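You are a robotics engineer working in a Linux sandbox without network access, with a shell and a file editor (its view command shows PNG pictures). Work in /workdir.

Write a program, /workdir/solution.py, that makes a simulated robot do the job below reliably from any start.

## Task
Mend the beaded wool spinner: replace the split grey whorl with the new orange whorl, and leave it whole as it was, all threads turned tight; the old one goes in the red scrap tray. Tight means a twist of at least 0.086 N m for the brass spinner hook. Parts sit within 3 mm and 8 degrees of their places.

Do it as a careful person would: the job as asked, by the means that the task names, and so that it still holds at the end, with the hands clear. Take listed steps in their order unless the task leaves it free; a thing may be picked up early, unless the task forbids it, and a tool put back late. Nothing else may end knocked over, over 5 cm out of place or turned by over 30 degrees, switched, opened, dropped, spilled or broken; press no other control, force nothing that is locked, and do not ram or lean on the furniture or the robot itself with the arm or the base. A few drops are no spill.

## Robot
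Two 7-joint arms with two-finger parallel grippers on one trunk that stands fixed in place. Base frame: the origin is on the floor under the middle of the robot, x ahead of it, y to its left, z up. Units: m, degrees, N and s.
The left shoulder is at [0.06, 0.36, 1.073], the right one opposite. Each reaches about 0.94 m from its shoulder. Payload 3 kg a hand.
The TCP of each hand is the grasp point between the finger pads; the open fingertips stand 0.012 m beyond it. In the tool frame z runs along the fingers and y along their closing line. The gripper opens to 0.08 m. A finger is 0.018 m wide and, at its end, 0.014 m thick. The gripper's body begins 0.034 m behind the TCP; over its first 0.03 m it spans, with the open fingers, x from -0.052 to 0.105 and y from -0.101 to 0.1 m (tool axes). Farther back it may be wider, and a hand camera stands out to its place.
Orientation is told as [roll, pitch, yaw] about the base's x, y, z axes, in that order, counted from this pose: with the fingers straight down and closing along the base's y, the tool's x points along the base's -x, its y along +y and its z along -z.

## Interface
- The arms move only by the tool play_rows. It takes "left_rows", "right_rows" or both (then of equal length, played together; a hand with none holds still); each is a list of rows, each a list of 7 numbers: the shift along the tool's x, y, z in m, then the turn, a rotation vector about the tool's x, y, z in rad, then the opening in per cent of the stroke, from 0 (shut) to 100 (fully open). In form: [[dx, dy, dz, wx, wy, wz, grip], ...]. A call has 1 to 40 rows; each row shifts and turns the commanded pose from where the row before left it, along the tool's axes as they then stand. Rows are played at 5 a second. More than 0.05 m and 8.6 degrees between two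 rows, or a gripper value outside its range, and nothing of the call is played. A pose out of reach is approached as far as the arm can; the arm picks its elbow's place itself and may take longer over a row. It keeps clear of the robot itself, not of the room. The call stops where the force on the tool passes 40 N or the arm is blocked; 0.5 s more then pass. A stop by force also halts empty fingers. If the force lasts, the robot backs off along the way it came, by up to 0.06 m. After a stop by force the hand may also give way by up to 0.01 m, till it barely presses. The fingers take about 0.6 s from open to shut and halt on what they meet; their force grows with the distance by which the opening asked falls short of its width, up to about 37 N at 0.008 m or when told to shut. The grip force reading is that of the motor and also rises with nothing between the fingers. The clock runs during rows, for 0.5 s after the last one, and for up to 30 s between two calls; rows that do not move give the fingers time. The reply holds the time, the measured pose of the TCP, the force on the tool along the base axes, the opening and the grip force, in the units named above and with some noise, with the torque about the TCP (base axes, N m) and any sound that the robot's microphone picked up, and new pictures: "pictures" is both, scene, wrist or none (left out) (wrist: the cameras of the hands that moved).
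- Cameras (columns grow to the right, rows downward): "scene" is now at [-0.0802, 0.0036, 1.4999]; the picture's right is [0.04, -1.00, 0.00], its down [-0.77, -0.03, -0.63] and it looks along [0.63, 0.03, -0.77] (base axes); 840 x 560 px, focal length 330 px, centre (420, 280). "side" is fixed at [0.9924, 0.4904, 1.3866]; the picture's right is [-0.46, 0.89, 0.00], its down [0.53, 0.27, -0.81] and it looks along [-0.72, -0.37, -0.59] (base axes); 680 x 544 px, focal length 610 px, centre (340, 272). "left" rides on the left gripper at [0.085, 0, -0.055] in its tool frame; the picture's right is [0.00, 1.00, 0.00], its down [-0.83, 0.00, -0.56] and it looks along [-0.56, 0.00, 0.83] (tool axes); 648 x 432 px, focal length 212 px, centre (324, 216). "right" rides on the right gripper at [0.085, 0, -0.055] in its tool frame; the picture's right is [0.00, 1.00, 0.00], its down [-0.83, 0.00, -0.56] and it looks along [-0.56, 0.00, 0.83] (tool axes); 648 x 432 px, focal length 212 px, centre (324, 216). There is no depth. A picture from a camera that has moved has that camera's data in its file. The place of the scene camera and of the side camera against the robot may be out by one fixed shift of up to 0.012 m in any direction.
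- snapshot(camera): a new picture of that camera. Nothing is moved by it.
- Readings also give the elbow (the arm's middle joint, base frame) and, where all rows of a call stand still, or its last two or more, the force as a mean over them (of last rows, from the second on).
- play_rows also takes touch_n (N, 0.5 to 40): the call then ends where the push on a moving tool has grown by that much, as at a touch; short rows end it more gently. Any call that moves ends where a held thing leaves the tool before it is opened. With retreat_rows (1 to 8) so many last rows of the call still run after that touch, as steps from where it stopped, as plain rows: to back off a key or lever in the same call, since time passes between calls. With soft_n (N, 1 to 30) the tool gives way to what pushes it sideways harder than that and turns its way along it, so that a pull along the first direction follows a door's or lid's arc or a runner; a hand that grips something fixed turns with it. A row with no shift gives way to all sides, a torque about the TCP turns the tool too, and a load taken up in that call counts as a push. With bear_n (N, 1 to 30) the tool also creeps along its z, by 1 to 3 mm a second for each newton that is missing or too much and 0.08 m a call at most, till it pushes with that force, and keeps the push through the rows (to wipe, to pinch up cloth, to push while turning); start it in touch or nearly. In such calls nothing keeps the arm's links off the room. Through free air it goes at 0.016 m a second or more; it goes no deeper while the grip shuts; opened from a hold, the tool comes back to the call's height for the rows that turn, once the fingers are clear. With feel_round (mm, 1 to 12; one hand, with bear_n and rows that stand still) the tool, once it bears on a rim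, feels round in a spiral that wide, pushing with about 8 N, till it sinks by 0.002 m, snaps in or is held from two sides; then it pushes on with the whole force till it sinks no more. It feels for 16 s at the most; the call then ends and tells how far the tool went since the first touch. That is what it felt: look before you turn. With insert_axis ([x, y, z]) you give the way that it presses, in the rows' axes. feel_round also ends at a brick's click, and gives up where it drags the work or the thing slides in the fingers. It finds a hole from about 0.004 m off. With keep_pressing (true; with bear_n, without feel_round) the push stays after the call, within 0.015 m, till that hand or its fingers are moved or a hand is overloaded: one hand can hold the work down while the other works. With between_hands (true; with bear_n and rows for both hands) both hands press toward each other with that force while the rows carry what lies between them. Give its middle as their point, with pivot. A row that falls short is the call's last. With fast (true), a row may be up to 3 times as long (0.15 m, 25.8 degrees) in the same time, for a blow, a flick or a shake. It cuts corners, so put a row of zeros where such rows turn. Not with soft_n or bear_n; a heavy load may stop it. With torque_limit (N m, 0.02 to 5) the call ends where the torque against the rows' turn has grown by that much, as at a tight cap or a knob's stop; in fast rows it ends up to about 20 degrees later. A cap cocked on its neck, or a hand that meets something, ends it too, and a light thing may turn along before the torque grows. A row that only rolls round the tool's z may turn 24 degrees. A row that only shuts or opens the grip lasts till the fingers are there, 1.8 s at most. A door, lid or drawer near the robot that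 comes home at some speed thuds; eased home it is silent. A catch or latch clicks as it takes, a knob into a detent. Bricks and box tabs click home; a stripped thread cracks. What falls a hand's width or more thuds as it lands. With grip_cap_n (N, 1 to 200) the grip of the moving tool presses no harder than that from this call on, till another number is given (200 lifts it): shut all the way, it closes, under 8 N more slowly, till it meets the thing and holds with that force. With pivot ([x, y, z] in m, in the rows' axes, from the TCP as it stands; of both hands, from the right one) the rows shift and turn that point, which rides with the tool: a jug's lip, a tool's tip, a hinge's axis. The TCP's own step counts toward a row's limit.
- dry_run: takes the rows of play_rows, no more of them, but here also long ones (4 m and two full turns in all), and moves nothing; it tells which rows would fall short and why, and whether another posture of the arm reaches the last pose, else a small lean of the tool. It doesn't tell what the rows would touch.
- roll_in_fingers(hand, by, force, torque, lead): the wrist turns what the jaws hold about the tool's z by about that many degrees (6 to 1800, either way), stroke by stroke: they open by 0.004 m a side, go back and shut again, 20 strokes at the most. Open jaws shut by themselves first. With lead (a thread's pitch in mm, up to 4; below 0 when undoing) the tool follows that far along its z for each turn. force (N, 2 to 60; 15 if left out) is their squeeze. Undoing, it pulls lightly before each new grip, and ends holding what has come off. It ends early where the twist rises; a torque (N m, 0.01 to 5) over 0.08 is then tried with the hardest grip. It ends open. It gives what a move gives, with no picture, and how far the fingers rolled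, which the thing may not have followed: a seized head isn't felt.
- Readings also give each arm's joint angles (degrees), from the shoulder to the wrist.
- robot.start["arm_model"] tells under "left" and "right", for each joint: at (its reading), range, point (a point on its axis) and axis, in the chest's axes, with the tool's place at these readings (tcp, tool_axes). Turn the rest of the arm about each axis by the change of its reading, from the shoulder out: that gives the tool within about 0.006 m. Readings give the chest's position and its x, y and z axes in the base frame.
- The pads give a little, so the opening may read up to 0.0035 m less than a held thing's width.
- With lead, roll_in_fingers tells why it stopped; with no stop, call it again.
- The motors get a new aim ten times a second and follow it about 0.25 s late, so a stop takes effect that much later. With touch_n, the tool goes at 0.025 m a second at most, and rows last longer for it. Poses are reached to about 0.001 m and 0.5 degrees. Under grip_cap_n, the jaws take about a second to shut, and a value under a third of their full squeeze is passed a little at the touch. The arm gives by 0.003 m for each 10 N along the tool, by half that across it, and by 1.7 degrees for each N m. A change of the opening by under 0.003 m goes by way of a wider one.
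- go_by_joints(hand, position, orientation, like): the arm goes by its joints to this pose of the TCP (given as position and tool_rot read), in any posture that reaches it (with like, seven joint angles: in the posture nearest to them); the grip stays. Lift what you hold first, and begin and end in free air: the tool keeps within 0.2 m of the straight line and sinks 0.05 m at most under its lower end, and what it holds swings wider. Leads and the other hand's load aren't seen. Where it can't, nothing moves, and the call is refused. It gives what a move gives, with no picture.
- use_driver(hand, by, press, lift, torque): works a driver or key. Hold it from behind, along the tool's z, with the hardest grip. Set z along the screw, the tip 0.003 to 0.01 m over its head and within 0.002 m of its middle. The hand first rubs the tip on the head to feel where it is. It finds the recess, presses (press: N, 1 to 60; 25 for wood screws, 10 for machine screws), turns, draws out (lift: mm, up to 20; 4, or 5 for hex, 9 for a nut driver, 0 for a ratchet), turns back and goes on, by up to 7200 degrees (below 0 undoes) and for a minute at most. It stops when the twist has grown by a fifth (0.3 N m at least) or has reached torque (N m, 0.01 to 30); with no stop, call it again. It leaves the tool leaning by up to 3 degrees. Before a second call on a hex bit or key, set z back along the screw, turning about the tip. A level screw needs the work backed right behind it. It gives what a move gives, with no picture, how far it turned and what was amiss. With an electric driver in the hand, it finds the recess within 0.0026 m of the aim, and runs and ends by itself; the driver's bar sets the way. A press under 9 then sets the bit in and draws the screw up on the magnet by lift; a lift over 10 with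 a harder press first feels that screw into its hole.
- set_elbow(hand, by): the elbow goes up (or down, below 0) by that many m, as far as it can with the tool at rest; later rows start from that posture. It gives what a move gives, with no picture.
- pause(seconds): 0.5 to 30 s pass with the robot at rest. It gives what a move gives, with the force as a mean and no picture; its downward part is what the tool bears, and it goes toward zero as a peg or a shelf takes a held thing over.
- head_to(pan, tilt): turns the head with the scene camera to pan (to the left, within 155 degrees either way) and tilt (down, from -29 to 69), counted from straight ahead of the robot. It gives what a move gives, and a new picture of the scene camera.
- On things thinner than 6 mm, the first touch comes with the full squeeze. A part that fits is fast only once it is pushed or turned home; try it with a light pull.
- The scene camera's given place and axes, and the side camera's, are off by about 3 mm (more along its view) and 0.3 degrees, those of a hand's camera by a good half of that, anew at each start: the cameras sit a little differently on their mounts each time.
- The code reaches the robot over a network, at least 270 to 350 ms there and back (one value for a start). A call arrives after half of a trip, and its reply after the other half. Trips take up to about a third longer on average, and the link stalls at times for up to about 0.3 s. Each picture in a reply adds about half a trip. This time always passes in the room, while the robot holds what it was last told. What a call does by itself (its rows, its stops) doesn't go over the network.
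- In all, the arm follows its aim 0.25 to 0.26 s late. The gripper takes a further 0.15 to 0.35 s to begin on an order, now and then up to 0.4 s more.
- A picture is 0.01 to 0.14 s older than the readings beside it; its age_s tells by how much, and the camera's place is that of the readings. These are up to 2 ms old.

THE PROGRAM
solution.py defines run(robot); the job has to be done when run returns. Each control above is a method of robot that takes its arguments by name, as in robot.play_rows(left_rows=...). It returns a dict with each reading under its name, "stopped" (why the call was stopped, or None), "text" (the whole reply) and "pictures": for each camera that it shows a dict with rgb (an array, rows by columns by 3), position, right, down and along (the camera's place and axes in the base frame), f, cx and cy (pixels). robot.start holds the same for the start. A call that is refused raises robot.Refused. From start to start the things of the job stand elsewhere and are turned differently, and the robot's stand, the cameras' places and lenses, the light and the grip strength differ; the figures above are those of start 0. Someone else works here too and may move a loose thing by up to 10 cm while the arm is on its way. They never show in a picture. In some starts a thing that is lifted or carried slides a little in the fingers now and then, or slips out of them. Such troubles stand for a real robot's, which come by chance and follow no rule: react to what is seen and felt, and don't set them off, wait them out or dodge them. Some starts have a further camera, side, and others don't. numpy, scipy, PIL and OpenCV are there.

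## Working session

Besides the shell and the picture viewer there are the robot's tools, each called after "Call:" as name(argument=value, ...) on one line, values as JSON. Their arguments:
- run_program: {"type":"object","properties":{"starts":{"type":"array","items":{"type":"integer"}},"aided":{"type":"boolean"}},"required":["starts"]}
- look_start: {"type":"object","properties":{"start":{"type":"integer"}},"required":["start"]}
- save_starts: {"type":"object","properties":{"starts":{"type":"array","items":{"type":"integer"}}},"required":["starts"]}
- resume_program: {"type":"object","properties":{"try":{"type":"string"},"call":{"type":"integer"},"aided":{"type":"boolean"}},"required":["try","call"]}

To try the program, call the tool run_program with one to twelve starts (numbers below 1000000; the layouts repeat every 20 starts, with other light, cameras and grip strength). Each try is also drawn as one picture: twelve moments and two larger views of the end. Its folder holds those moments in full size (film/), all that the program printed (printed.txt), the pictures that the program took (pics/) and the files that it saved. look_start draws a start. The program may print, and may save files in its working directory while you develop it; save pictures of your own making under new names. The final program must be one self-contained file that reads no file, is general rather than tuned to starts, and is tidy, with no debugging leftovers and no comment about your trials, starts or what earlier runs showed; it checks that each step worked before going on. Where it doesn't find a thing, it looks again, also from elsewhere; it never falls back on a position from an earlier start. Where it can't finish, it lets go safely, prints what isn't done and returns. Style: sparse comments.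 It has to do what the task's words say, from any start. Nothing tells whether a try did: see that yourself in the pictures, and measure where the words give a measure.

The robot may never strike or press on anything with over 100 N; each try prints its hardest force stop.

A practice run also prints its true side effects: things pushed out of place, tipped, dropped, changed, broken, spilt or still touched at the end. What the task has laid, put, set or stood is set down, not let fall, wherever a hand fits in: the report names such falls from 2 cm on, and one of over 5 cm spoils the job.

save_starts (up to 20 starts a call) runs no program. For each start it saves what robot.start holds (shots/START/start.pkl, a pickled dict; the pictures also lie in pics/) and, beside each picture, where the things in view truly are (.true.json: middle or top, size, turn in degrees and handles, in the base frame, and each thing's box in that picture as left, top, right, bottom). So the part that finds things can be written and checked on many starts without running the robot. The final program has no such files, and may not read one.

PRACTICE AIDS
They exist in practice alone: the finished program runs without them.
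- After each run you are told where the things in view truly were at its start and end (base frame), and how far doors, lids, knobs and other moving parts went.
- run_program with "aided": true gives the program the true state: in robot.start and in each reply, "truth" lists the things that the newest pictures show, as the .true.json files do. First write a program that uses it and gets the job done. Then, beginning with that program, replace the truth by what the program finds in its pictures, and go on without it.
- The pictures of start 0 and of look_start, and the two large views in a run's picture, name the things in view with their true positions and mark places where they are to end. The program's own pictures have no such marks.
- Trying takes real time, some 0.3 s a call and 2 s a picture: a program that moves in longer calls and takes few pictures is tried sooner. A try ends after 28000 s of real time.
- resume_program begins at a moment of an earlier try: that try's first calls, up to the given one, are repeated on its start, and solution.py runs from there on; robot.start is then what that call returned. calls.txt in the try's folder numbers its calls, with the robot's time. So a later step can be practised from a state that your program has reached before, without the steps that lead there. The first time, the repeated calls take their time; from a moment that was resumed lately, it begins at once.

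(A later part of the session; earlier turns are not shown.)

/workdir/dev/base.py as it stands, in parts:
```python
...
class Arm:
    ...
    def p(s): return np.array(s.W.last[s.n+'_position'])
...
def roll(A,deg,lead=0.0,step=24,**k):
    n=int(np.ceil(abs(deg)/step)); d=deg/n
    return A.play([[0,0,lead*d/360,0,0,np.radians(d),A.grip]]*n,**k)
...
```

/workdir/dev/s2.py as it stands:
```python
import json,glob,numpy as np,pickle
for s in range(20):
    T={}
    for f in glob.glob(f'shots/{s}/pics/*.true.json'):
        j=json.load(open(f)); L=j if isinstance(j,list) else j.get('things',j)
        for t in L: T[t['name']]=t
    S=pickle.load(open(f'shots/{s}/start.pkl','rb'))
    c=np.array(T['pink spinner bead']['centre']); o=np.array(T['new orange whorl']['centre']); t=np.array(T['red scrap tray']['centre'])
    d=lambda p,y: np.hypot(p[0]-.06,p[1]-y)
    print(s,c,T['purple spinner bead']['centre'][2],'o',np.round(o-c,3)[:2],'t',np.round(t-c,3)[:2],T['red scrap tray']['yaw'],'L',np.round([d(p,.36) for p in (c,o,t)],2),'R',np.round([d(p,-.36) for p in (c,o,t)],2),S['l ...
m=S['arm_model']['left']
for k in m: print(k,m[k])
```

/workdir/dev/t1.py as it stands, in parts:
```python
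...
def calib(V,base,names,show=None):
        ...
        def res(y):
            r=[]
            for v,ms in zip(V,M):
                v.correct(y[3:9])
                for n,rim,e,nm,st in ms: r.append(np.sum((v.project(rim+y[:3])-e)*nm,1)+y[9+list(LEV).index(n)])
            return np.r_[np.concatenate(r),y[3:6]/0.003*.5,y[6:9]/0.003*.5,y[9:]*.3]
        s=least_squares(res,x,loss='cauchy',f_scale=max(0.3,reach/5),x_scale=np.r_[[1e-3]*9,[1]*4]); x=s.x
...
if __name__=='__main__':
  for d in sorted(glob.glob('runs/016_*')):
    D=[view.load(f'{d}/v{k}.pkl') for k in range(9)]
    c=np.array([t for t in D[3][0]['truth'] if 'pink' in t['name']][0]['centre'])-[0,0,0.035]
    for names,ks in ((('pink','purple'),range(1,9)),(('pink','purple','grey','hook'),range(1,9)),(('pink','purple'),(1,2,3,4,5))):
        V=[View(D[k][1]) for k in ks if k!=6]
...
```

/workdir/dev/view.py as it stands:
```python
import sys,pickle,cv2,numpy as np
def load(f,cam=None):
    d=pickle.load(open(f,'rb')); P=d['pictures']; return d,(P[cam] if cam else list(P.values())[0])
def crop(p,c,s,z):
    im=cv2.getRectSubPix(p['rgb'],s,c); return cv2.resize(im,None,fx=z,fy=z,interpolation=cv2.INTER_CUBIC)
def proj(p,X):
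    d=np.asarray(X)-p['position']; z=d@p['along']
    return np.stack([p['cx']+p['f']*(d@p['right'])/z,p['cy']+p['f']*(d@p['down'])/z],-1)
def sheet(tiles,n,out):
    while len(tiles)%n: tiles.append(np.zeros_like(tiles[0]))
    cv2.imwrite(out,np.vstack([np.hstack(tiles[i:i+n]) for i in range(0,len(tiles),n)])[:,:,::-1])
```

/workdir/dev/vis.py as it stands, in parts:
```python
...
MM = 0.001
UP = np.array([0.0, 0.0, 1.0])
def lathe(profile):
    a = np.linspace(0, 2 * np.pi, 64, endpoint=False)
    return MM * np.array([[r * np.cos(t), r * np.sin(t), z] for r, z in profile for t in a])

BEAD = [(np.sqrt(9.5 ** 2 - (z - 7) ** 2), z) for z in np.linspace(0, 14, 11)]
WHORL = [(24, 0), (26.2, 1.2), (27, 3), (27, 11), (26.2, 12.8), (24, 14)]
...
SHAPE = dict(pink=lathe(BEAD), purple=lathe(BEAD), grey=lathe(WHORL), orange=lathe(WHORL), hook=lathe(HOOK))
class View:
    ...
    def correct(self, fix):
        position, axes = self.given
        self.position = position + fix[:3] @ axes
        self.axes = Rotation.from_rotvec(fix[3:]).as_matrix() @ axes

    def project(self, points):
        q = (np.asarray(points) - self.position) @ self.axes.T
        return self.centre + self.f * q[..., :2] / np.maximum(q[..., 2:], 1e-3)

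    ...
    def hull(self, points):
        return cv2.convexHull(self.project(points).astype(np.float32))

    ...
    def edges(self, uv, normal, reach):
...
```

```bash
cd /workdir; cat > dev/s3.py <<'E'
import sys; sys.path.insert(0,'dev')
import view,numpy as np,cv2
T=[]
for f in ('u0','u8','p8'):
    try: d,p=view.load(f'runs/012_start0/{f}.pkl')
    except Exception as e: print(e); continue
    c=[t for t in d['truth'] if 'pink' in t['name']][0]['centre']
    u=view.proj(p,np.array(c)); print(f,list(d['pictures']),u,p['position'])
    T.append(view.crop(p,(324.,float(np.clip(u[1]+10,130,300))),(200,260),3))
view.sheet(T,3,'pics/v.png')
E
python dev/s3.py
```

```text
u0 ['right'] [321.55113645 154.16713973] [0.5325 0.0586 0.9156]
u8 ['right'] [323.7378603  154.46942483] [0.5331 0.0577 0.9153]
p8 ['right'] [323.77256186 154.50145985] [0.5331 0.0577 0.9153]
```

View /workdir/pics/v.png

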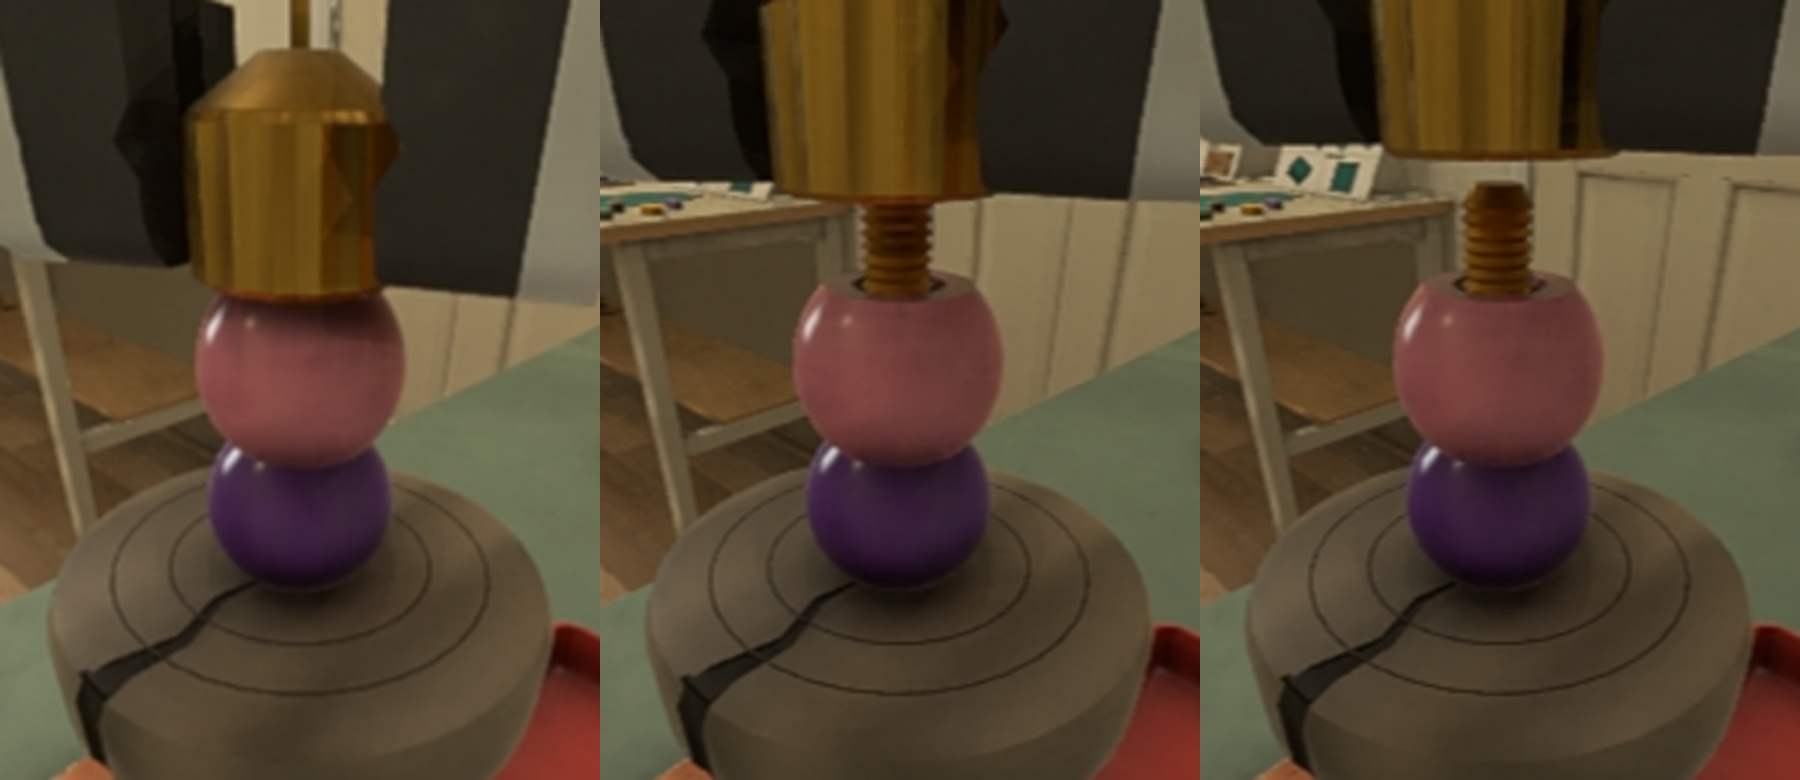

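```bash
cd /workdir; sed -i "s/t=np.array(T\['red scrap tray'\]\['centre'\])/tt=T.get('red scrap tray') or T.get('red scrap tray inside') or dict(centre=c,yaw=0); t=np.array(tt.get('centre',tt.get('top')))/; s/T\['red scrap tray'\]\['yaw'\]/tt['yaw']/" dev/s2.py; python dev/s2.py
cat > dev/t2.py <<'E'
import sys,glob; sys.path.insert(0,'dev')
from vis import *; import view, pickle
np.set_printoptions(suppress=True,precision=2,linewidth=200)
def shapes(q):
    R,k, wr,w1,w2,w3,w4, hr,h1,h2,h3=q
    bead=[(np.sqrt(R**2-k*(z-7)**2),z) for z in np.linspace(0,14,11)]
    wh=[(w1,0),(wr,w2),(wr,w3),(w4,14)]
    hk=[(hr-.6,0),(hr,.7),(hr,h1),(h2,h3)]
    return dict(pink=lathe(bead),purple=lathe(bead),grey=lathe(wh),hook=lathe(hk))
LEV=dict(grey=0,purple=14*MM,pink=28*MM,hook=42*MM)
def outline(v,P,n=72):
    px=v.project(P); k=cv2.convexHull(px.astype(np.float32),returnPoints=False)[:,0]; k=np.append(k,k[0])
    run=np.r_[0,np.cumsum(np.linalg.norm(np.diff(px[k],axis=0),axis=1))]; at=np.linspace(0,run[-1],n,endpoint=False)
    i=np.searchsorted(run,at,side='right')-1; f=((at-run[i])/(run[i+1]-run[i]))[:,None]
    uv=px[k[i]]*(1-f)+px[k[i+1]]*f
    d=np.roll(uv,-1,0)-np.roll(uv,1,0); nm=np.stack([d[:,1],-d[:,0]],1)/np.linalg.norm(d,axis=1,keepdims=True)
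    return k[i],k[i+1],f,uv,nm*np.sign(np.sum((uv-uv.mean(0))*nm))
def measure(v,S,base,reach):
    out=[]; order=['hook','pink','purple','grey']
    for i,n in enumerate(order):
        a,b,f,uv,nm=outline(v,S[n]+base+LEV[n]*UP)
        ok=(uv[:,1]<372)&(uv[:,1]>4)
        for m in order[:i]:
            h=v.hull(S[m]+base+LEV[m]*UP); ok&=np.array([cv2.pointPolygonTest(h,(float(a),float(b)),True)<-2.5 for a,b in uv])
        off,st=v.edges(uv,nm,reach); ok&=st>12
        out.append((n,a[ok],b[ok],f[ok],(uv+off[:,None]*nm)[ok],nm[ok]))
    return out
G=[]
for d in sorted(glob.glob('runs/016_*')):
    D=[view.load(f'{d}/v{k}.pkl') for k in range(9)]
    c=np.array([t for t in D[3][0]['truth'] if 'pink' in t['name']][0]['centre'])-[0,0,0.035]
    G.append((c,[View(D[k][1]) for k in (1,2,3,4,5,7,8)]))
q=np.array([9.5,1, 27,22,3,11,22, 9,12,3,16.]); X=np.zeros((len(G),8))
for reach in (7,4,2.5,2,2,2):
    S=shapes(q); M=[]
    for (c,V),x in zip(G,X):
        M.append([])
        for v in V: v.correct(x[2:]*MM); M[-1].append(measure(v,S,c+np.r_[x[:2],0]*MM,reach))
    def one(S,g,x):
        c,V=G[g]; r=[]
        for v,ms in zip(V,M[g]):
            v.correct(x[2:]*MM)
            for n,a,b,f,e,nm in ms: r.append(np.sum((v.project(S[n][a]*(1-f)+S[n][b]*f+c+np.r_[x[:2],0]*MM+LEV[n]*UP)-e)*nm,1))
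        return np.r_[np.concatenate(r),x[2:5]/3*.5,x[5:]/3*1]
    if reach>3:
        for g in range(len(G)): X[g]=least_squares(lambda x:one(S,g,x),X[g],loss='cauchy',f_scale=reach/5).x
    else:
        def res(y):
            S=shapes(y[:11]); return np.concatenate([one(S,g,y[11+8*g:19+8*g]) for g in range(len(G))])
        s=least_squares(res,np.r_[q,X.ravel()],loss='cauchy',f_scale=0.3,max_nfev=8); q=s.x[:11]; X=s.x[11:].reshape(-1,8)
        print(q,np.median(np.abs(s.fun)))
print(X); print(X.mean(0))
pickle.dump((q,X),open('dev/fit.pkl','wb'))
E
time python dev/t2.py
```

```text
0 [0.532 0.112 0.898] 0.884 o [-0.044  0.041] t [0.093 0.051] -135.0 L [0.53 0.48 0.6 ] R [0.67 0.67 0.77] [0.5097, 0.4092, 1.1217] [0.407, -0.0542, 1.1007] 4
1 [0.567 0.006 0.898] 0.884 o [ 0.024 -0.068] t [0.093 0.051] -135.0 L [0.62 0.68 0.67] R [0.63 0.61 0.73] [0.5333, 0.1832, 1.0757] [0.4707, -0.2348, 1.1496] 4
2 [0.532 0.041 0.898] 0.884 o [-0.077 -0.078] t [0.093 0.051] -135.0 L [0.57 0.56 0.63] R [0.62 0.51 0.72] [0.4725, 0.2606, 1.1664] [0.4955, -0.1857, 1.1668] 4
3 [0.567 0.006 0.898] 0.884 o [-0.06  -0.032] t [0.093 0.051] -135.0 L [0.62 0.59 0.67] R [0.63 0.56 0.73] [0.5358, 0.2073, 1.0915] [0.5793, -0.2708, 1.1189] 4
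4 [0.567 0.006 0.898] 0.884 o [-0.01  -0.103] t [0.093 0.051] -135.0 L [0.62 0.68 0.67] R [0.63 0.56 0.73] [0.477, 0.1906, 1.1176] [0.5422, -0.2953, 1.0974] 4
5 [0.602 0.041 0.898] 0.884 o [-0.014  0.077] t [0.094 0.051] -135.0 L [0.63 0.58 0.69] R [0.67 0.71 0.78] [0.595, 0.3093, 1.0897] [0.5703, -0.1997, 1.0755] 4
6 [0.567 0.006 0.898] 0.884 o [-0.083  0.006] t [0.07  0.055] 94.0 L [0.62 0.55 0.65] R [0.63 0.56 0.71] [0.483, 0.2707, 1.0989] [0.5259, -0.1895, 1.1629] 4
7 [ 0.673 -0.03   0.898] 0.884 o [-0.071  0.018] t [0.094 0.051] -135.0 L [0.73 0.66 0.78] R [0.7  0.64 0.8 ] [0.4732, 0.2217, 1.1115] [0.5041, -0.2013, 1.1171] 4
8 [ 0.602 -0.03   0.898] 0.884 o [-0.054  0.025] t [0.066 0.064] -41.0 L [0.67 0.61 0.69] R [0.63 0.6  0.72] [0.6449, 0.2481, 1.1464] [0.5706, -0.296, 1.1167] 4
9 [ 0.602 -0.03   0.898] 0.884 o [ 0.021 -0.07 ] t [0.094 0.051] -135.0 L [0.67 0.73 0.72] R [0.63 0.62 0.74] [0.6028, 0.2634, 1.148] [0.5297, -0.2931, 1.1722] 4
10 [0.602 0.112 0.898] 0.884 o [-0.007 -0.1  ] t [0.094 0.051] -135.0 L [0.6  0.64 0.67] R [0.72 0.65 0.82] [0.5709, 0.322, 1.1003] [0.5098, -0.1411, 1.0932] 4
11 [0.602 0.112 0.898] 0.884 o [ 0.016 -0.063] t [0.064 0.059] 55.0 L [0.6  0.64 0.63] R [0.72 0.69 0.81] [0.5405, 0.3726, 1.1736] [0.675, -0.1308, 1.1084] 4
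12 [ 0.638 -0.065  0.898] 0.884 o [-0.113 -0.034] t [-0.027 -0.081] -139.0 L [0.72 0.65 0.75] R [0.65 0.53 0.59] [0.5256, 0.0911, 1.1667] [0.4454, -0.2959, 1.1437] 4
13 [0.567 0.076 0.898] 0.884 o [-0.114 -0.022] t [0.093 0.051] -135.0 L [0.58 0.5  0.64] R [0.67 0.57 0.77] [0.5619, 0.3441, 1.0888] [0.6009, -0.2073, 1.1743] 4
14 [0.602 0.041 0.898] 0.884 o [-0.093 -0.004] t [0.094 0.051] -135.0 L [0.63 0.55 0.69] R [0.67 0.6  0.78] [0.5909, 0.2916, 1.159] [0.6212, -0.185, 1.1006] 4
15 [0.567 0.076 0.898] 0.884 o [-0.117 -0.037] t [0.081 0.031] 50.0 L [0.58 0.51 0.64] R [0.67 0.56 0.75] [0.5766, 0.367, 1.1037] [0.6003, -0.1562, 1.1522] 4
16 [0.602 0.112 0.898] 0.884 o [-0.084 -0.054] t [0.094 0.051] -135.0 L [0.6  0.55 0.67] R [0.72 0.62 0.82] [0.4957, 0.4008, 1.0868] [0.495, -0.1363, 1.1721] 4
17 [0.638 0.076 0.898] 0.884 o [-0.089 -0.055] t [0.093 0.051] -135.0 L [0.64 0.6  0.71] R [0.72 0.62 0.83] [0.5995, 0.3009, 1.1234] [0.534, -0.1791, 1.084] 4
18 [ 0.747 -0.045  0.898] 0.884 o [-0.059  0.014] t [0.03  0.102] -90.0 L [0.8  0.74 0.78] R [0.76 0.71 0.83] [0.5085, 0.2399, 1.1658] [0.6082, -0.2574, 1.1] 4
19 [0.638 0.006 0.898] 0.884 o [ 0.007 -0.17 ] t [0.036 0.088] 125.0 L [0.68 0.79 0.67] R [0.68 0.62 0.76] [0.5961, 0.1799, 1.1821] [0.5474, -0.2599, 1.1132] 4
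at [13.81, 0.42, 4.78, 101.61, -0.04, 77.98, 18.59]
range [[-164.0, 164.0], [-99.0, 99.0], [-164.0, 164.0], [6.0, 174.0], [-164.0, 164.0], [-33.0, 179.0], [-209.0, 119.0]]
point [[0.06, 0.36, 0.0], [0.06, 0.36, 0.0], [0.0622, 0.3594, 0.316], [0.1404, 0.3332, 0.3154], [0.5127, 0.208, 0.3161], [0.5127, 0.208, 0.3161], [0.5961, 0.18, 0.2091]]
axis [[0.0, 0.0, -1.0], [0.2386, 0.9711, 0.0], [-0.0071, 0.0017, -1.0], [0.3186, 0.9479, -0.0006], [-0.927, 0.3118, 0.2083], [0.3188, 0.9478, 0.0], [0.0, 0.0, 1.0]]
slides [False, False, False, False, False, False, False]
tcp [0.5961, 0.18, 0.1091]
tool_axes [[-1.0, -0.0001, 0.0], [-0.0001, 1.0, 0.0], [0.0, 0.0, -1.0]]
[ 9.55  0.98 26.89 22.    2.43 11.69 22.    8.8  10.73  3.   16.  ] 0.28211069831244
[  9.55   0.98  26.92 -16.45   2.49  11.49 124.93   8.79  10.56   4.53  14.14] 0.2680129195967075
[    9.55     0.97   112.07 -8400.85 -1463.35 -2438.89   124.6      8.78    10.55     7.19    11.96] 0.2581276376180581
[      9.55       0.97  -19695.79 -177653.91  122976.     57906.15   44122.37       8.79      10.54       7.59      11.66] 0.24837293470703392
[[ 0.3   0.18 -0.2   1.49  3.17 -7.89  2.92  0.32]
 [ 0.36  0.43 -0.07  1.42  3.44 -3.51  0.08 -0.83]
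 [-0.33 -0.18 -1.14  1.29  0.81 -1.14  2.2   0.28]
 [-0.06  0.31  0.89 -1.16 -1.26  1.98 -2.41 -1.28]
 [ 0.13  0.2   1.09  0.06 -3.67 -5.42 -0.04  0.3 ]
 [-0.75 -0.01  1.42  0.54  0.79 -2.06  4.36  2.75]
 [ 0.78  0.35 -0.1  -1.22 -2.93  3.1  -2.77 -2.73]
 [ 1.12  0.1   1.23  0.27  3.18 -2.27  3.42  0.34]]
[ 0.19  0.17  0.39  0.34  0.44 -2.15  0.97 -0.11]
real	0m25.163s
user	0m30.176s
sys	0m0.749s
```

```bash
cd /workdir; python - <<'E'
import re
s=open('dev/vis.py').read()
s=re.sub(r"WHORL = .*","WHORL = [(12, 0), (26.9, 2.4), (26.9, 11.6), (12, 14)]",s)
s=re.sub(r"HOOK = .*","HOOK = [(8.2, 0), (8.8, 0.6), (8.8, 10.6), (3.4, 14.5)]",s)
s=s.replace("9.5 ** 2","9.55 ** 2")
open('dev/vis.py','w').write(s)
s=open('dev/t1.py').read()
s=s.replace("y[6:9]/0.003*.5,y[9:]*.3]","y[6:9]/0.003*1.5,y[9:]*30]").replace("((('pink','purple'),range(1,9)),(('pink','purple','grey','hook'),range(1,9)),(('pink','purple'),(1,2,3,4,5)))","((('pink','purple','grey','hook'),range(1,9)),(('pink','purple','grey','hook'),(1,2,3,4,5)))")
open('dev/t1.py','w').write(s)
E
python dev/t1.py
```

```text
_start0 4 7 base [0.3  0.25 0.35] cam(tool) [-2.46 -0.3   1.85] [-0.11  0.11 -0.01] bias [ 0.   -0.47  0.09 -0.01] med 0.24
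_start0 4 5 base [  0.34   0.33 -44.81] cam(tool) [-2.49 -0.22 46.94] [-0.21  0.17  0.01] bias [ 0.   -0.41  0.09 -0.  ] med 0.22
start12 4 7 base [0.36 0.42 0.47] cam(tool) [-3.88  0.27  2.06] [-0.31  0.16 -0.15] bias [-0.22 -0.38  0.   -0.17] med 0.22
start12 4 5 base [  0.42   0.48 -20.95] cam(tool) [-2.67 -0.03 23.21] [-0.02  0.03  0.01] bias [-0.   -0.27  0.18  0.  ] med 0.22
start15 4 7 base [-0.33 -0.12  0.18] cam(tool) [-0.93 -1.25  0.07] [0.25 0.07 0.01] bias [ 0.01 -0.39  0.08 -0.01] med 0.26
start15 4 5 base [-0.41 -0.23 47.29] cam(tool) [ -1.25  -1.4  -47.09] [0.24 0.02 0.01] bias [-0.   -0.44  0.01 -0.  ] med 0.25
start18 4 7 base [-0.09  0.34  0.3 ] cam(tool) [ 0.84  0.81 -0.26] [-0.03 -0.16 -0.04] bias [ 0.   -0.32  0.11 -0.16] med 0.22
start18 4 5 base [-0.09  0.36 -0.41] cam(tool) [0.88 0.43 0.4 ] [-0.03 -0.34 -0.  ] bias [ 0.   -0.36  0.09 -0.13] med 0.21
start19 4 7 base [0.16 0.23 0.46] cam(tool) [ 1.43  1.37 -3.2 ] [-0.39  0.14  0.01] bias [-0.37 -0.34  0.01 -0.2 ] med 0.26
start19 4 5 base [0.17 0.26 3.16] cam(tool) [ 3.02  1.17 -6.32] [0.   0.04 0.02] bias [-0.   -0.21  0.13 -0.  ] med 0.27
_start4 4 7 base [-0.75 -0.02 -0.63] cam(tool) [0.33 1.25 0.95] [0.27 0.15 0.07] bias [ 0.21 -0.07  0.34 -0.  ] med 0.24
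_start4 4 5 base [-0.75 -0.03  2.04] cam(tool) [-0.33  1.23 -1.52] [0.12 0.13 0.01] bias [ 0.01 -0.21  0.27 -0.  ] med 0.24
_start7 4 7 base [ 0.82  0.34 -0.29] cam(tool) [ 2.76  0.1  -1.42] [ 0.22 -0.08 -0.21] bias [-0.   -0.3   0.16 -0.  ] med 0.26
_start7 4 5 base [0.8  0.35 3.36] cam(tool) [ 2.53 -0.24 -5.59] [-0.01 -0.2  -0.01] bias [-0.01 -0.2   0.2   0.05] med 0.23
_start8 4 7 base [ 1.16  0.11 -0.  ] cam(tool) [-1.73  1.31  2.62] [0.   0.23 0.  ] bias [-0.17 -0.09  0.13  0.  ] med 0.25
_start8 4 5 base [ 1.15  0.12 -3.82] cam(tool) [-1.84  1.25  6.39] [-0.07  0.2   0.01] bias [-0.23 -0.01  0.15  0.01] med 0.25
```

```bash
cd /workdir; for f in e3 e8 e11 e12 e13 e14; do echo "## $f"; cat dev/$f.py; done; for d in runs/0{04,09,12}_start0; do echo $d; sed -n '/^def run/,$p' $d/solution.py | head -3; done; tail -30 runs/016_start19/printed.txt
```

```text
## e3
def run(robot):
    W=World(robot); A=W.L; B=W.R
    T=W.truth(); c=np.array(T['brass spinner hook']['centre'])
    B.go([0.45,-0.25,1.05]); B.show()
    Rb=ori(-90,90)
    r=W.call('go_by_joints',hand='right',position=[c[0],c[1]-0.16,0.95],orientation=[0,90,-90],like=[16,50,16,108,111,69,16]); B.sync(); B.show(); print(B.rd('joint angles'),extra(r))
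    B.go([c[0],c[1]-0.10,0.83],Rb); B.show(); W.snap('right','b0')
    B.jaw(0.03)
    exact(B,[c[0],c[1],0.83],Rb,step=0.02); B.show(); W.snap('right','b1')
    B.jaw(0); B.still(2); B.show(); W.snap('right','b2'); brief(W)
    Ra=ori(90)
    A.go([c[0],c[1],1.05],Ra); A.show(); print(A.rd('joint angles'))
    A.jaw(0.03)
    A.go([c[0],c[1],0.97]); A.show();  W.snap('left','a0')
    exact(A,[c[0],c[1],0.917],step=0.02); A.show(); W.snap('right','b3'); W.snap('side','s0')
    for i in range(3):
        r=W.call('roll_in_fingers',hand='left',by=-720,lead=-1.0); A.sync(); A.show(); print(extra(r),A.rd('joint angles')); W.snap('right','c%d'%i)
        brief(W)
        if A.rd('finger_force')>2: break
## e8
np.set_printoptions(suppress=True,linewidth=200)
def yaws(W):
    W.call('snapshot',camera='right'); T=W.truth(); return [T[k]['yaw'] if k in T else None for k in ('brass spinner hook','split grey whorl','spinner shaft')],T['brass spinner hook']['centre'],T['split grey whorl']['centre']
def roll(A,deg,lead=0.0,step=24,**k):
    n=int(np.ceil(abs(deg)/step)); d=deg/n
    return A.play([[0,0,lead*d/360,0,0,np.radians(d),A.grip]]*n,**k)
def run(robot):
    W=World(robot); A=W.L; B=W.R
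    A.grip=0.03/0.0008; B.grip=0
    A.go(A.cp,ori(0)); A.go(A.cp,ori(-110))
    c=np.array([0.532,0.112])
    exact(A,[*c,0.918],ori(-110))
    B.jaw(0.04)
    exact(B,[c[0],c[1]-0.002,0.851],ori(-90,96),step=0.01); B.show(); B.jaw(0); A.jaw(0); B.still(2); B.show()
    print(yaws(W))
    for i in range(8):
        roll(A,-5,0.001); print(A.rd('moment'),B.rd('moment'),A.rd('contact_force'),yaws(W))
    A.jaw(0.03); B.jaw(0.04)
    exact(B,[c[0],c[1],0.83],ori(-90,90),step=0.01); B.jaw(0); B.show()
    A.go(A.cp,ori(-200),ang=8); print(A.rd('joint angles'))
    for i in range(10):
        A.jaw(0,grip_cap_n=20)
        try: r=roll(A,-270,0.001)
        except robot.Refused as e:
            print(e); r=roll(A,-270,0.001,step=8.5)
        A.show('turned'); B.show(); print(A.rd('joint angles'),extra(r),yaws(W))
        p0=A.cp.copy()
        r=A.go(p0+[0,0,0.003],step=0.001,touch_n=3); A.show('pull'); print(extra(r))
        if not r['stopped']: break
        A.go(p0); A.jaw(0.028)
        roll(A,270)
    W.snap('right','g0'); W.snap('left','h0')
## e11
def run(robot):
    W=World(robot); A=W.L; B=W.R
    A.grip=0; B.grip=0
    c=np.array([0.532,0.112])
    roll(A,-45,0.001,step=5)
    A.jaw(0.03); B.jaw(0.04)
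    exact(B,[c[0],c[1],0.83],ori(-90,90),step=0.01); B.jaw(0); B.show()
    A.go(A.cp,ori(-200),ang=8)
    z=0.918
    for i in range(10):
        exact(A,[*c,z],ori(-200))
        A.jaw(0,grip_cap_n=20)
        r=roll(A,-270,0.001); z+=0.00075
        W.snap('right','u%d'%i)
        print(i,A.rd('position'),A.rd('contact_force'),B.rd('position'),xt(r)); brief(W,('hook','grey'))
        if i==9: break
        if i>=7:
            p0=A.cp.copy()
            r=A.go(p0+[0,0,0.002],step=0.001); A.show('pull'); W.snap('right','p%d'%i); brief(W,('hook','grey'))
            A.go(p0)
        A.jaw(0.028)
        roll(A,270)
    r=A.go(A.cp+[0,0,0.008],step=0.002,touch_n=5); A.show('pull'); W.snap('right','g0'); W.snap('left','h0'); brief(W)
## e12
def run(robot):
    W=World(robot); A=W.L; B=W.R
    A.grip=0; B.grip=0
    c=np.array([0.533,0.1123])
    roll(A,160)
    R=ori(-90)
    for k,(dx,dy) in enumerate([(0,0),(1,0),(2,0),(3,0),(-1,0),(-2,0),(-3,0),(0,1),(0,-1),(0,2),(0,-2)]):
        exact(A,[c[0]+dx*1e-3,c[1]+dy*1e-3,0.929],R,step=0.01)
        if k==0: W.snap('right','g0')
        r=A.go(A.cp-[0,0,0.008],step=0.0005,touch_n=3); A.still(3)
        W.snap('right','t%d'%k)
        print(dx,dy,A.rd('position'),A.rd('mean force'),B.rd('position'),xt(r)[:1] if not r['stopped'] else ''); brief(W,('hook','pink'))
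        A.go(A.cp+[0,0,0.005],step=0.002)
## e13
def run(robot):
    W=World(robot); A=W.L
    A.go([0.55,0.15,1.05],ori(-90)); A.go([0.55,0.15,1.0])
    def log(t): print(t,((A.p-A.cp)*1e3).round(1),A.rd('tool_rot'))
    log('start')
    for ax,name in ((0,'x'),(1,'y'),(2,'z')):
        for d in [0.3]*6+[-0.3]*8+[1,1,-1,-1,3,-3]:
            v=np.zeros(3); v[ax]=d*1e-3; A.go(A.cp+v); log(f'{name} {d}')
    A.still(10); log('still')
    W.call('pause',seconds=5); log('pause')
## e14
def run(robot):
    W=World(robot); A=W.L; B=W.R
    A.grip=0; B.grip=0
    c=np.array([0.5325,0.1105])
    roll(A,160)
    R=ori(-90)
    for k,(dx,dy) in enumerate([(2,0),(-2,1),(0,-2.5),(1,1.5)]):
        A.go([c[0]+dx*1e-3,c[1]+dy*1e-3,0.931],R,step=0.002)
        exact(A,[c[0]+dx*1e-3,c[1]+dy*1e-3,0.929],R,step=0.01)
        t=W.last['time']
        r=A.play([[0]*6+[0]]*3,bear_n=4,feel_round=4); A.show('feel'); print(xt(r),W.last['time']-t)
        W.snap('right','t%d'%k); B.show(); brief(W,('hook','pink'))
        if k<3: A.go(A.cp+[0,0,0.005],step=0.002)
    r=roll(A,100,0.001,step=8,bear_n=3,torque_limit=0.08); A.show('turn'); print(xt(r)); W.snap('right','g0'); brief(W,('hook','pink'))
    r=A.go(A.cp+[0,0,0.003],step=0.001); A.still(3); A.show('pull'); W.snap('right','g1'); brief(W,('hook','pink'))
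runs/004_start0
def run(robot):
    W=World(robot); A=W.L; B=W.R
    T=W.truth(); c=np.array(T['brass spinner hook']['centre'])
runs/009_start0
def run(robot):
    W=World(robot); A=W.L; B=W.R
    A.grip=0.03/0.0008; B.grip=0
runs/012_start0
def run(robot):
    W=World(robot); A=W.L; B=W.R
    A.grip=0; B.grip=0
8 ['left hand out of reach, approached as far as the arm can: row 6 (row 6: joint 2, 7 at its end (1 is at the shoulder); short by 0.003 m and 8.0 degrees']
new orange whorl 0.785 left hand would fall short: row 1 (row 1: joint 7 at its end (1 is at the shoulder); short by 0.332 m and 0.0 degrees; another posture of the arm reaches the last pose) ['stopped', 'text', 'left hand would fall short', 'truth', 'pictures']
red scrap tray inside 0.669 every row is in reach ['stopped', 'text', 'every row is in reach', 'truth', 'pictures']
```

```bash
cd /workdir; cat > dev/s4.py <<'E'
import sys,glob; sys.path.insert(0,'dev')
from vis import *; import view, pickle
import matplotlib
E
python dev/s4.py 2>&1 | tail -1
cat > dev/s4.py <<'E'
import sys,glob; sys.path.insert(0,'dev')
from vis import *; import view, pickle
np.set_printoptions(suppress=True,precision=2,linewidth=220)
q,X=pickle.load(open('dev/fit.pkl','rb'))
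LEV=dict(grey=0,purple=14*MM,pink=28*MM,hook=42*MM)
tiles=[]
COL=dict(grey=(160,160,160),purple=(160,60,255),pink=(255,150,200),hook=(255,230,0),orange=(255,130,0),tray=(255,0,0),mat=(120,70,30),strip=(255,255,255),table=(0,200,0))
for d,x in zip(sorted(glob.glob('runs/016_*')),X):
    S={}
    for k in (0,1,2,3,4,5,6):
        D,p=view.load(f'{d}/v{k}.pkl'); v=View(p,x[2:]*MM); T={t['name']:t for t in D['truth']}
        if 'pink spinner bead' not in T: continue
        c=np.array(T['pink spinner bead']['centre'])-[0,0,.035]+np.r_[x[:2],0]*MM
        L=np.zeros(v.hue.shape,np.uint8); names=['mat','tray','orange','grey','purple','pink','hook','strip']
        def put(n,P): cv2.fillConvexPoly(L,np.round(v.hull(P)).astype(np.int32),names.index(n)+1)
        put('mat',lathe([(45,0)])+c-0.115*UP); cv2.fillConvexPoly(L,np.round(v.hull(lathe([(30,0),(12,115)])+c-.115*UP)).astype(np.int32),0)
        if 'red scrap tray' in T: put('tray',lathe([(42,0)])+T['red scrap tray']['centre'])
        if 'new orange whorl' in T: put('orange',SHAPE['orange']+T['new orange whorl']['centre']-.007*UP)
        for n in LEV: put(n,SHAPE[n]+c+LEV[n]*UP)
        L[260:]=0 if k in(0,6) else L[260:]; L[400:]=8
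        f=np.log((v.rgb[...,[0,2]]+4)/(v.rgb[...,[1]]+4))
        for i,n in enumerate(names):
            m=cv2.erode((L==i+1).astype(np.uint8),np.ones((3,3)))>0
            S.setdefault(n,[]).append(np.c_[f[m],v.val[m]])
    im=np.zeros((480,480,3),np.uint8); s=d[-7:]+' '
    for n,a in S.items():
        a=np.concatenate(a); s+=f'{n}{np.median(a,0)} '
        for r,b,_ in a[np.random.choice(len(a),1500)]: cv2.circle(im,(int((r+.4)*240),int(480-(b+2.2)*140)),0,COL[n],-1)
    print(s); tiles.append(im)
view.sheet(tiles,4,'pics/v.png')
E
python dev/s4.py
```

```text
ModuleNotFoundError: No module named 'matplotlib'
_start0 mat[ 0.23 -0.34  0.27] tray[ 0.77 -0.18  0.48] orange[ 0.54 -0.62  0.51] grey[ 0.14 -0.29  0.3 ] purple[0.58 0.71 0.23] pink[ 0.55 -0.03  0.48] hook[ 0.32 -1.18  0.38] strip[ 0.04 -0.21  0.48] 
start12 mat[ 0.25 -0.33  0.37] tray[ 0.84 -0.22  0.55] orange[ 0.55 -0.63  0.64] grey[ 0.15 -0.29  0.4 ] purple[0.58 0.68 0.29] pink[ 0.56 -0.02  0.61] hook[ 0.32 -1.14  0.51] strip[ 0.05 -0.19  0.61] 
start15 mat[ 0.2  -0.3   0.28] tray[ 0.74 -0.16  0.43] orange[ 0.5  -0.59  0.52] grey[ 0.1  -0.26  0.31] purple[0.52 0.71 0.25] pink[0.51 0.   0.49] hook[ 0.28 -1.1   0.44] strip[ 0.   -0.16  0.56] 
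start18 mat[ 0.2  -0.32  0.31] tray[ 0.75 -0.18  0.51] orange[ 0.5  -0.6   0.62] grey[ 0.1  -0.28  0.37] purple[0.54 0.7  0.3 ] pink[0.5  0.01 0.56] hook[ 0.28 -1.11  0.46] strip[-0.01 -0.14  0.6 ] 
start19 mat[ 0.21 -0.27  0.43] tray[ 0.7  -0.13  0.75] orange[ 0.51 -0.61  0.76] grey[ 0.12 -0.24  0.45] purple[0.55 0.73 0.31] pink[0.52 0.02 0.64] hook[ 0.29 -1.05  0.52] strip[ 0.02 -0.13  0.68] 
_start4 mat[ 0.24 -0.27  0.34] tray[ 0.74 -0.12  0.55] orange[ 0.54 -0.55  0.64] grey[ 0.15 -0.23  0.36] purple[0.56 0.73 0.29] pink[0.54 0.04 0.58] hook[ 0.32 -1.04  0.49] strip[ 0.04 -0.11  0.6 ] 
_start7 mat[ 0.23 -0.28  0.32] tray[ 0.72 -0.13  0.55] orange[ 0.54 -0.58  0.57] grey[ 0.14 -0.25  0.35] purple[0.58 0.74 0.26] pink[0.55 0.02 0.53] hook[ 0.31 -1.09  0.43] strip[ 0.04 -0.15  0.56] 
_start8 mat[ 0.27 -0.31  0.33] tray[ 0.76 -0.16  0.63] orange[ 0.57 -0.6   0.58] grey[ 0.17 -0.28  0.36] purple[0.63 0.71 0.24] pink[ 0.59 -0.01  0.54] hook[ 0.35 -1.14  0.44] strip[ 0.08 -0.2   0.51] 
```

View /workdir/pics/v.png

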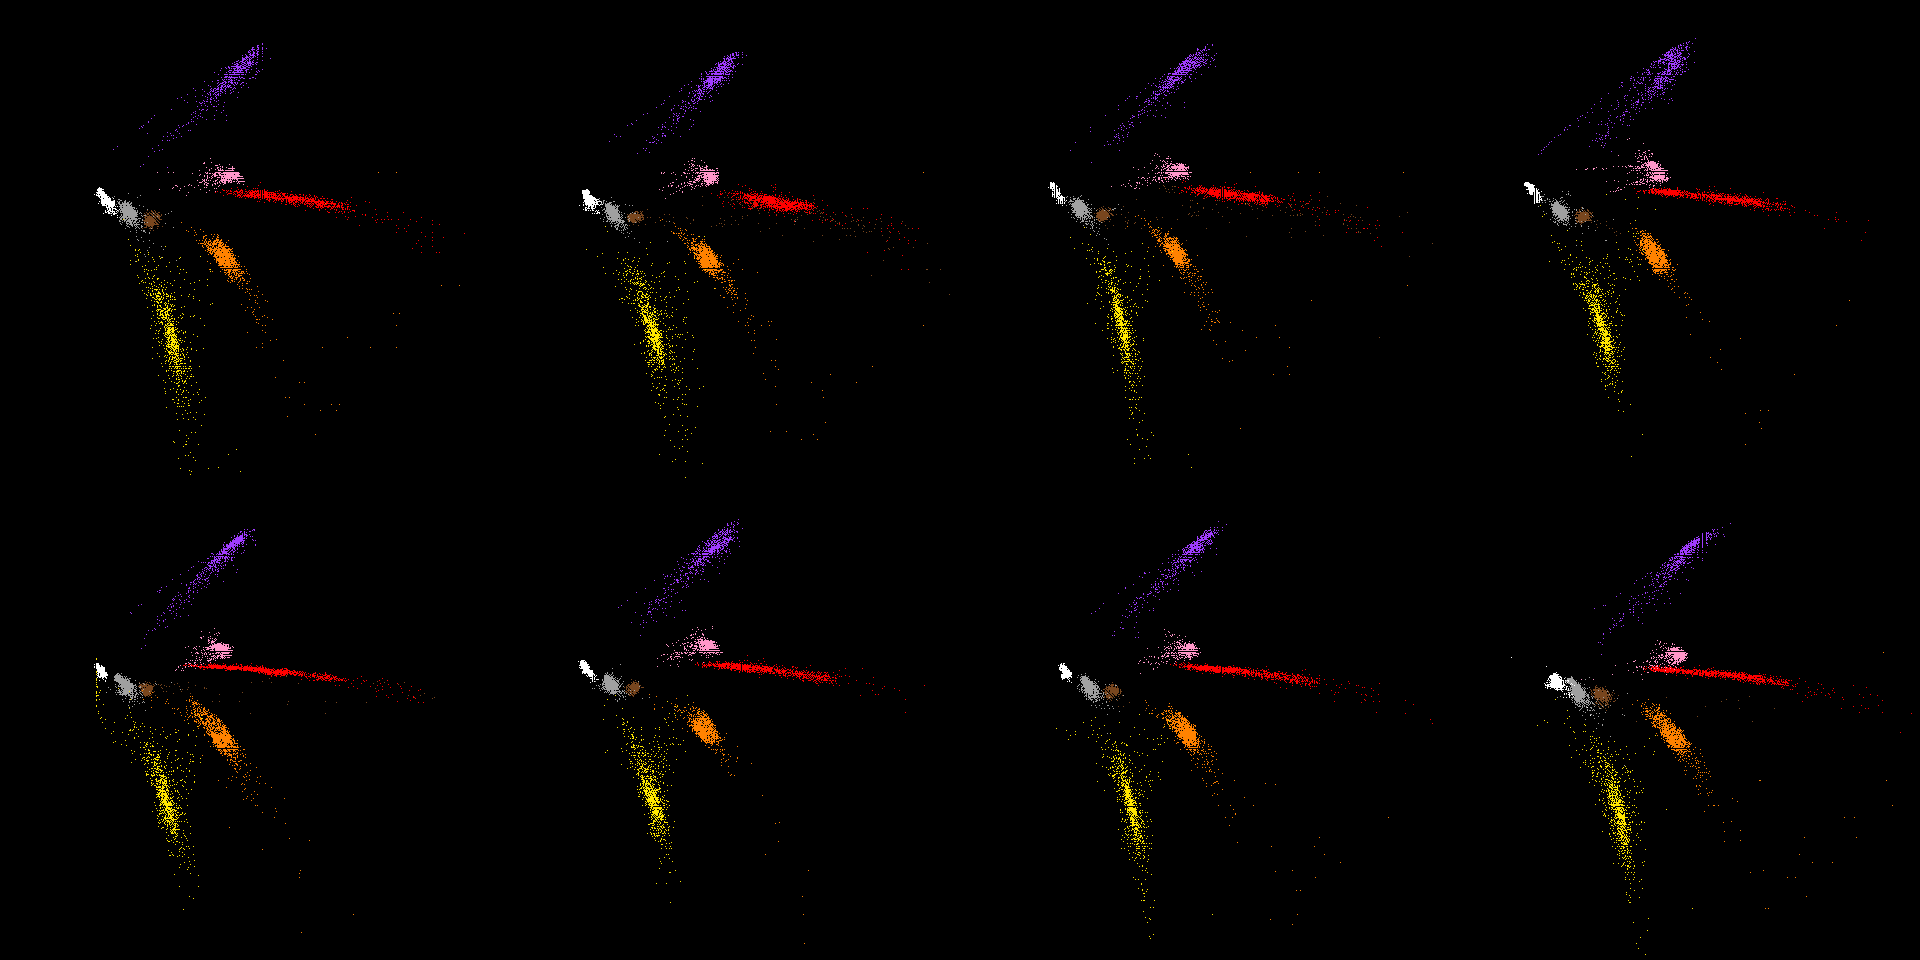

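```bash
cd /workdir; for d in runs/01[345]_start0; do echo $d; grep -c . $d/printed.txt; done; cat runs/014_start0/printed.txt | head -70; cat runs/013_start0/printed.txt | head -30 | cut -c1-220
```

```text
runs/013_start0
22
runs/014_start0
63
runs/015_start0
21
start [ 0.8 -1.  -0.9] [-0.1, 0.1, -89.9]
x 0.3 [ 0.3 -0.8 -0.7] [0.0, 0.1, -89.9]
x 0.3 [ 1.  -0.9 -0.4] [0.0, 0.1, -89.9]
x 0.3 [ 1.5 -0.6  0.5] [0.0, 0.1, -89.9]
x 0.3 [0.3 0.3 0.3] [0.0, 0.1, -89.9]
x 0.3 [0.1 0.2 0.3] [0.0, 0.1, -89.9]
x 0.3 [ 0.8  0.4 -0.5] [0.0, 0.1, -89.9]
x -0.3 [-0.1  0.2 -0.5] [0.0, 0.1, -89.9]
x -0.3 [ 0.3  0.2 -0.5] [0.0, 0.1, -89.9]
x -0.3 [-0.3  0.1 -0.7] [0.0, 0.1, -89.9]
x -0.3 [ 0.1  0.2 -0.6] [0.0, 0.1, -89.9]
x -0.3 [ 0.4  0.1 -0.6] [0.0, 0.1, -89.9]
x -0.3 [-0.4  0.  -0.6] [0.0, 0.1, -89.9]
x -0.3 [ 0.2  0.2 -0.7] [0.0, 0.1, -89.9]
x -0.3 [ 0.5  0.2 -0.7] [0.0, 0.1, -89.9]
x 1 [ 1.3  0.4 -0.4] [0.0, 0.1, -89.9]
x 1 [ 1.   0.3 -1.7] [0.0, 0.1, -89.9]
x -1 [ 1.2  0.2 -1.4] [0.0, 0.1, -89.9]
x -1 [ 0.3  0.3 -1.8] [0.0, 0.1, -89.9]
x 3 [ 0.8 -0.1 -1.1] [0.0, 0.1, -89.9]
x -3 [ 1.   0.  -1.5] [0.0, 0.1, -89.9]
y 0.3 [-0.1 -0.1 -1.3] [0.0, 0.1, -89.9]
y 0.3 [-0.2  0.6 -1.5] [0.0, 0.1, -89.9]
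y 0.3 [-0.2  0.3 -1.5] [0.0, 0.1, -89.9]
y 0.3 [-0.2  0.  -1.5] [0.0, 0.1, -89.9]
y 0.3 [ 0.1 -0.3 -0.4] [0.0, 0.1, -89.9]
y 0.3 [ 0.1  0.6 -0.7] [0.0, 0.1, -89.9]
y -0.3 [ 0.1 -0.4 -0.4] [0.0, 0.1, -89.9]
y -0.3 [ 1.1 -0.1 -0.2] [0.0, 0.1, -89.9]
y -0.3 [ 1.1  0.1 -0.3] [0.0, 0.1, -89.9]
y -0.3 [ 1.1  0.4 -0.3] [0.0, 0.1, -89.9]
y -0.3 [ 1.  -0.4 -0.4] [0.0, 0.1, -89.9]
y -0.3 [-0.   0.  -0.4] [0.0, 0.1, -89.9]
y -0.3 [-0.   0.3 -0.3] [0.0, 0.1, -89.9]
y -0.3 [-0.   0.6 -0.3] [0.0, 0.1, -89.9]
y 1 [ 1.2 -0.3 -0.2] [0.0, 0.1, -89.9]
y 1 [ 1.   0.  -0.5] [0.0, 0.1, -89.9]
y -1 [ 0.7  0.  -0.6] [0.0, 0.1, -89.9]
y -1 [-0.1  0.3 -0.6] [0.0, 0.1, -89.9]
y 3 [ 1.4  0.7 -0.5] [-0.1, 0.1, -89.9]
y -3 [ 0.9  1.  -0.4] [0.0, 0.1, -89.9]
z 0.3 [ 0.9  1.1 -0.8] [0.0, 0.1, -89.9]
z 0.3 [ 0.9  1.1 -1.1] [0.0, 0.1, -89.9]
z 0.3 [-0.1  0.1 -0.5] [0.0, 0.1, -89.9]
z 0.3 [-0.1  0.1 -0.8] [0.0, 0.1, -89.9]
z 0.3 [-1.3  0.  -1.1] [0.0, 0.1, -89.9]
z 0.3 [-1.2 -0.1 -1.3] [0.0, 0.1, -89.9]
z -0.3 [-1.2 -0.1 -1. ] [0.0, 0.1, -89.9]
z -0.3 [-1.2 -0.1 -0.7] [0.0, 0.1, -89.9]
z -0.3 [-1.3  0.2 -1.5] [0.0, 0.1, -89.9]
z -0.3 [-1.3  0.2 -1.1] [0.0, 0.1, -89.9]
z -0.3 [-1.3  0.2 -0.8] [0.0, 0.1, -89.9]
z -0.3 [-0.1  0.  -0.6] [0.0, 0.1, -89.9]
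z -0.3 [-0.2  0.  -0.3] [0.0, 0.1, -89.9]
z -0.3 [-0.1  0.  -1. ] [0.0, 0.1, -89.9]
z 1 [-0.   0.2 -0.9] [0.0, 0.1, -89.9]
z 1 [-0.1  0.1 -0.9] [0.0, 0.1, -89.9]
z -1 [-0.  -0.9 -1. ] [0.0, 0.1, -89.9]
z -1 [-1.4  0.3 -0.1] [0.0, 0.1, -89.9]
z 3 [-0.1 -1.   0.6] [0.0, 0.1, -89.9]
z -3 [-0.3  0.5 -0.6] [0.0, 0.1, -89.9]
still [-0.3  0.4 -0.5] [0.0, 0.1, -89.9]
pause [-0.3  0.4 -0.5] [0.0, 0.1, -89.9]
0 0 [0.5337, 0.1122, 0.9269] [-0.25, 0.29, 0.49] [0.5327, 0.1124, 0.8301] 
    pink [0.533, 0.112, 0.898] y-133.0 t0 | hook [0.534, 0.114, 0.927] y-78.0 t1
1 0 [0.534, 0.1131, 0.927] [-0.11, -0.13, 0.21] [0.5324, 0.1124, 0.8301] 
    pink [0.532, 0.112, 0.898] y-133.0 t0 | hook [0.534, 0.115, 0.927] y-78.0 t1
2 0 [0.5344, 0.1121, 0.9269] [-0.02, -0.01, 0.53] [0.5323, 0.1124, 0.8301] 
    pink [0.532, 0.112, 0.898] y-133.0 t0 | hook [0.534, 0.114, 0.927] y-78.0 t1
3 0 [0.5361, 0.112, 0.927] [-0.03, -0.09, 0.39] [0.5323, 0.1125, 0.8301] 
    pink [0.532, 0.112, 0.898] y-133.0 t0 | hook [0.536, 0.114, 0.927] y-78.0 t1
-1 0 [0.5322, 0.1116, 0.9269] [0.15, -0.37, -0.15] [0.5324, 0.1127, 0.83] 
    pink [0.533, 0.112, 0.898] y-133.0 t1 | hook [0.532, 0.113, 0.927] y-78.0 t1
-2 0 [0.5311, 0.1124, 0.9271] [-0.1, 0.15, 0.24] [0.5326, 0.1126, 0.8298] 
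    pink [0.533, 0.111, 0.898] y-133.0 t1 | hook [0.531, 0.114, 0.927] y-78.0 t1
-3 0 [0.5297, 0.1129, 0.9269] [-0.16, 0.11, 0.21] [0.5325, 0.1126, 0.8298] 
    pink [0.533, 0.111, 0.898] y-133.0 t1 | hook [0.53, 0.114, 0.927] y-78.0 t1
0 1 [0.5337, 0.1135, 0.927] [-0.11, -0.25, 0.21] [0.5324, 0.1126, 0.8298] 
    pink [0.533, 0.111, 0.898] y-133.0 t1 | hook [0.534, 0.115, 0.927] y-78.0 t1
0 -1 [0.532, 0.1119, 0.9255] [-0.18, -0.18, 0.15] [0.5322, 0.1132, 0.83] 
    pink [0.533, 0.112, 0.898] y-133.0 t1 | hook [0.532, 0.113, 0.926] y-78.0 t1
0 2 [0.5335, 0.1143, 0.9272] [0.19, -0.09, -0.19] [0.5322, 0.1132, 0.83] 
    pink [0.533, 0.112, 0.898] y-133.0 t1 | hook [0.533, 0.115, 0.927] y-78.0 t1
0 -2 [0.5332, 0.1091, 0.9273] [-0.21, -0.12, 0.11] [0.5322, 0.1132, 0.83] 
    pink [0.533, 0.112, 0.898] y-133.0 t1 | hook [0.533, 0.11, 0.927] y-78.0 t1
```

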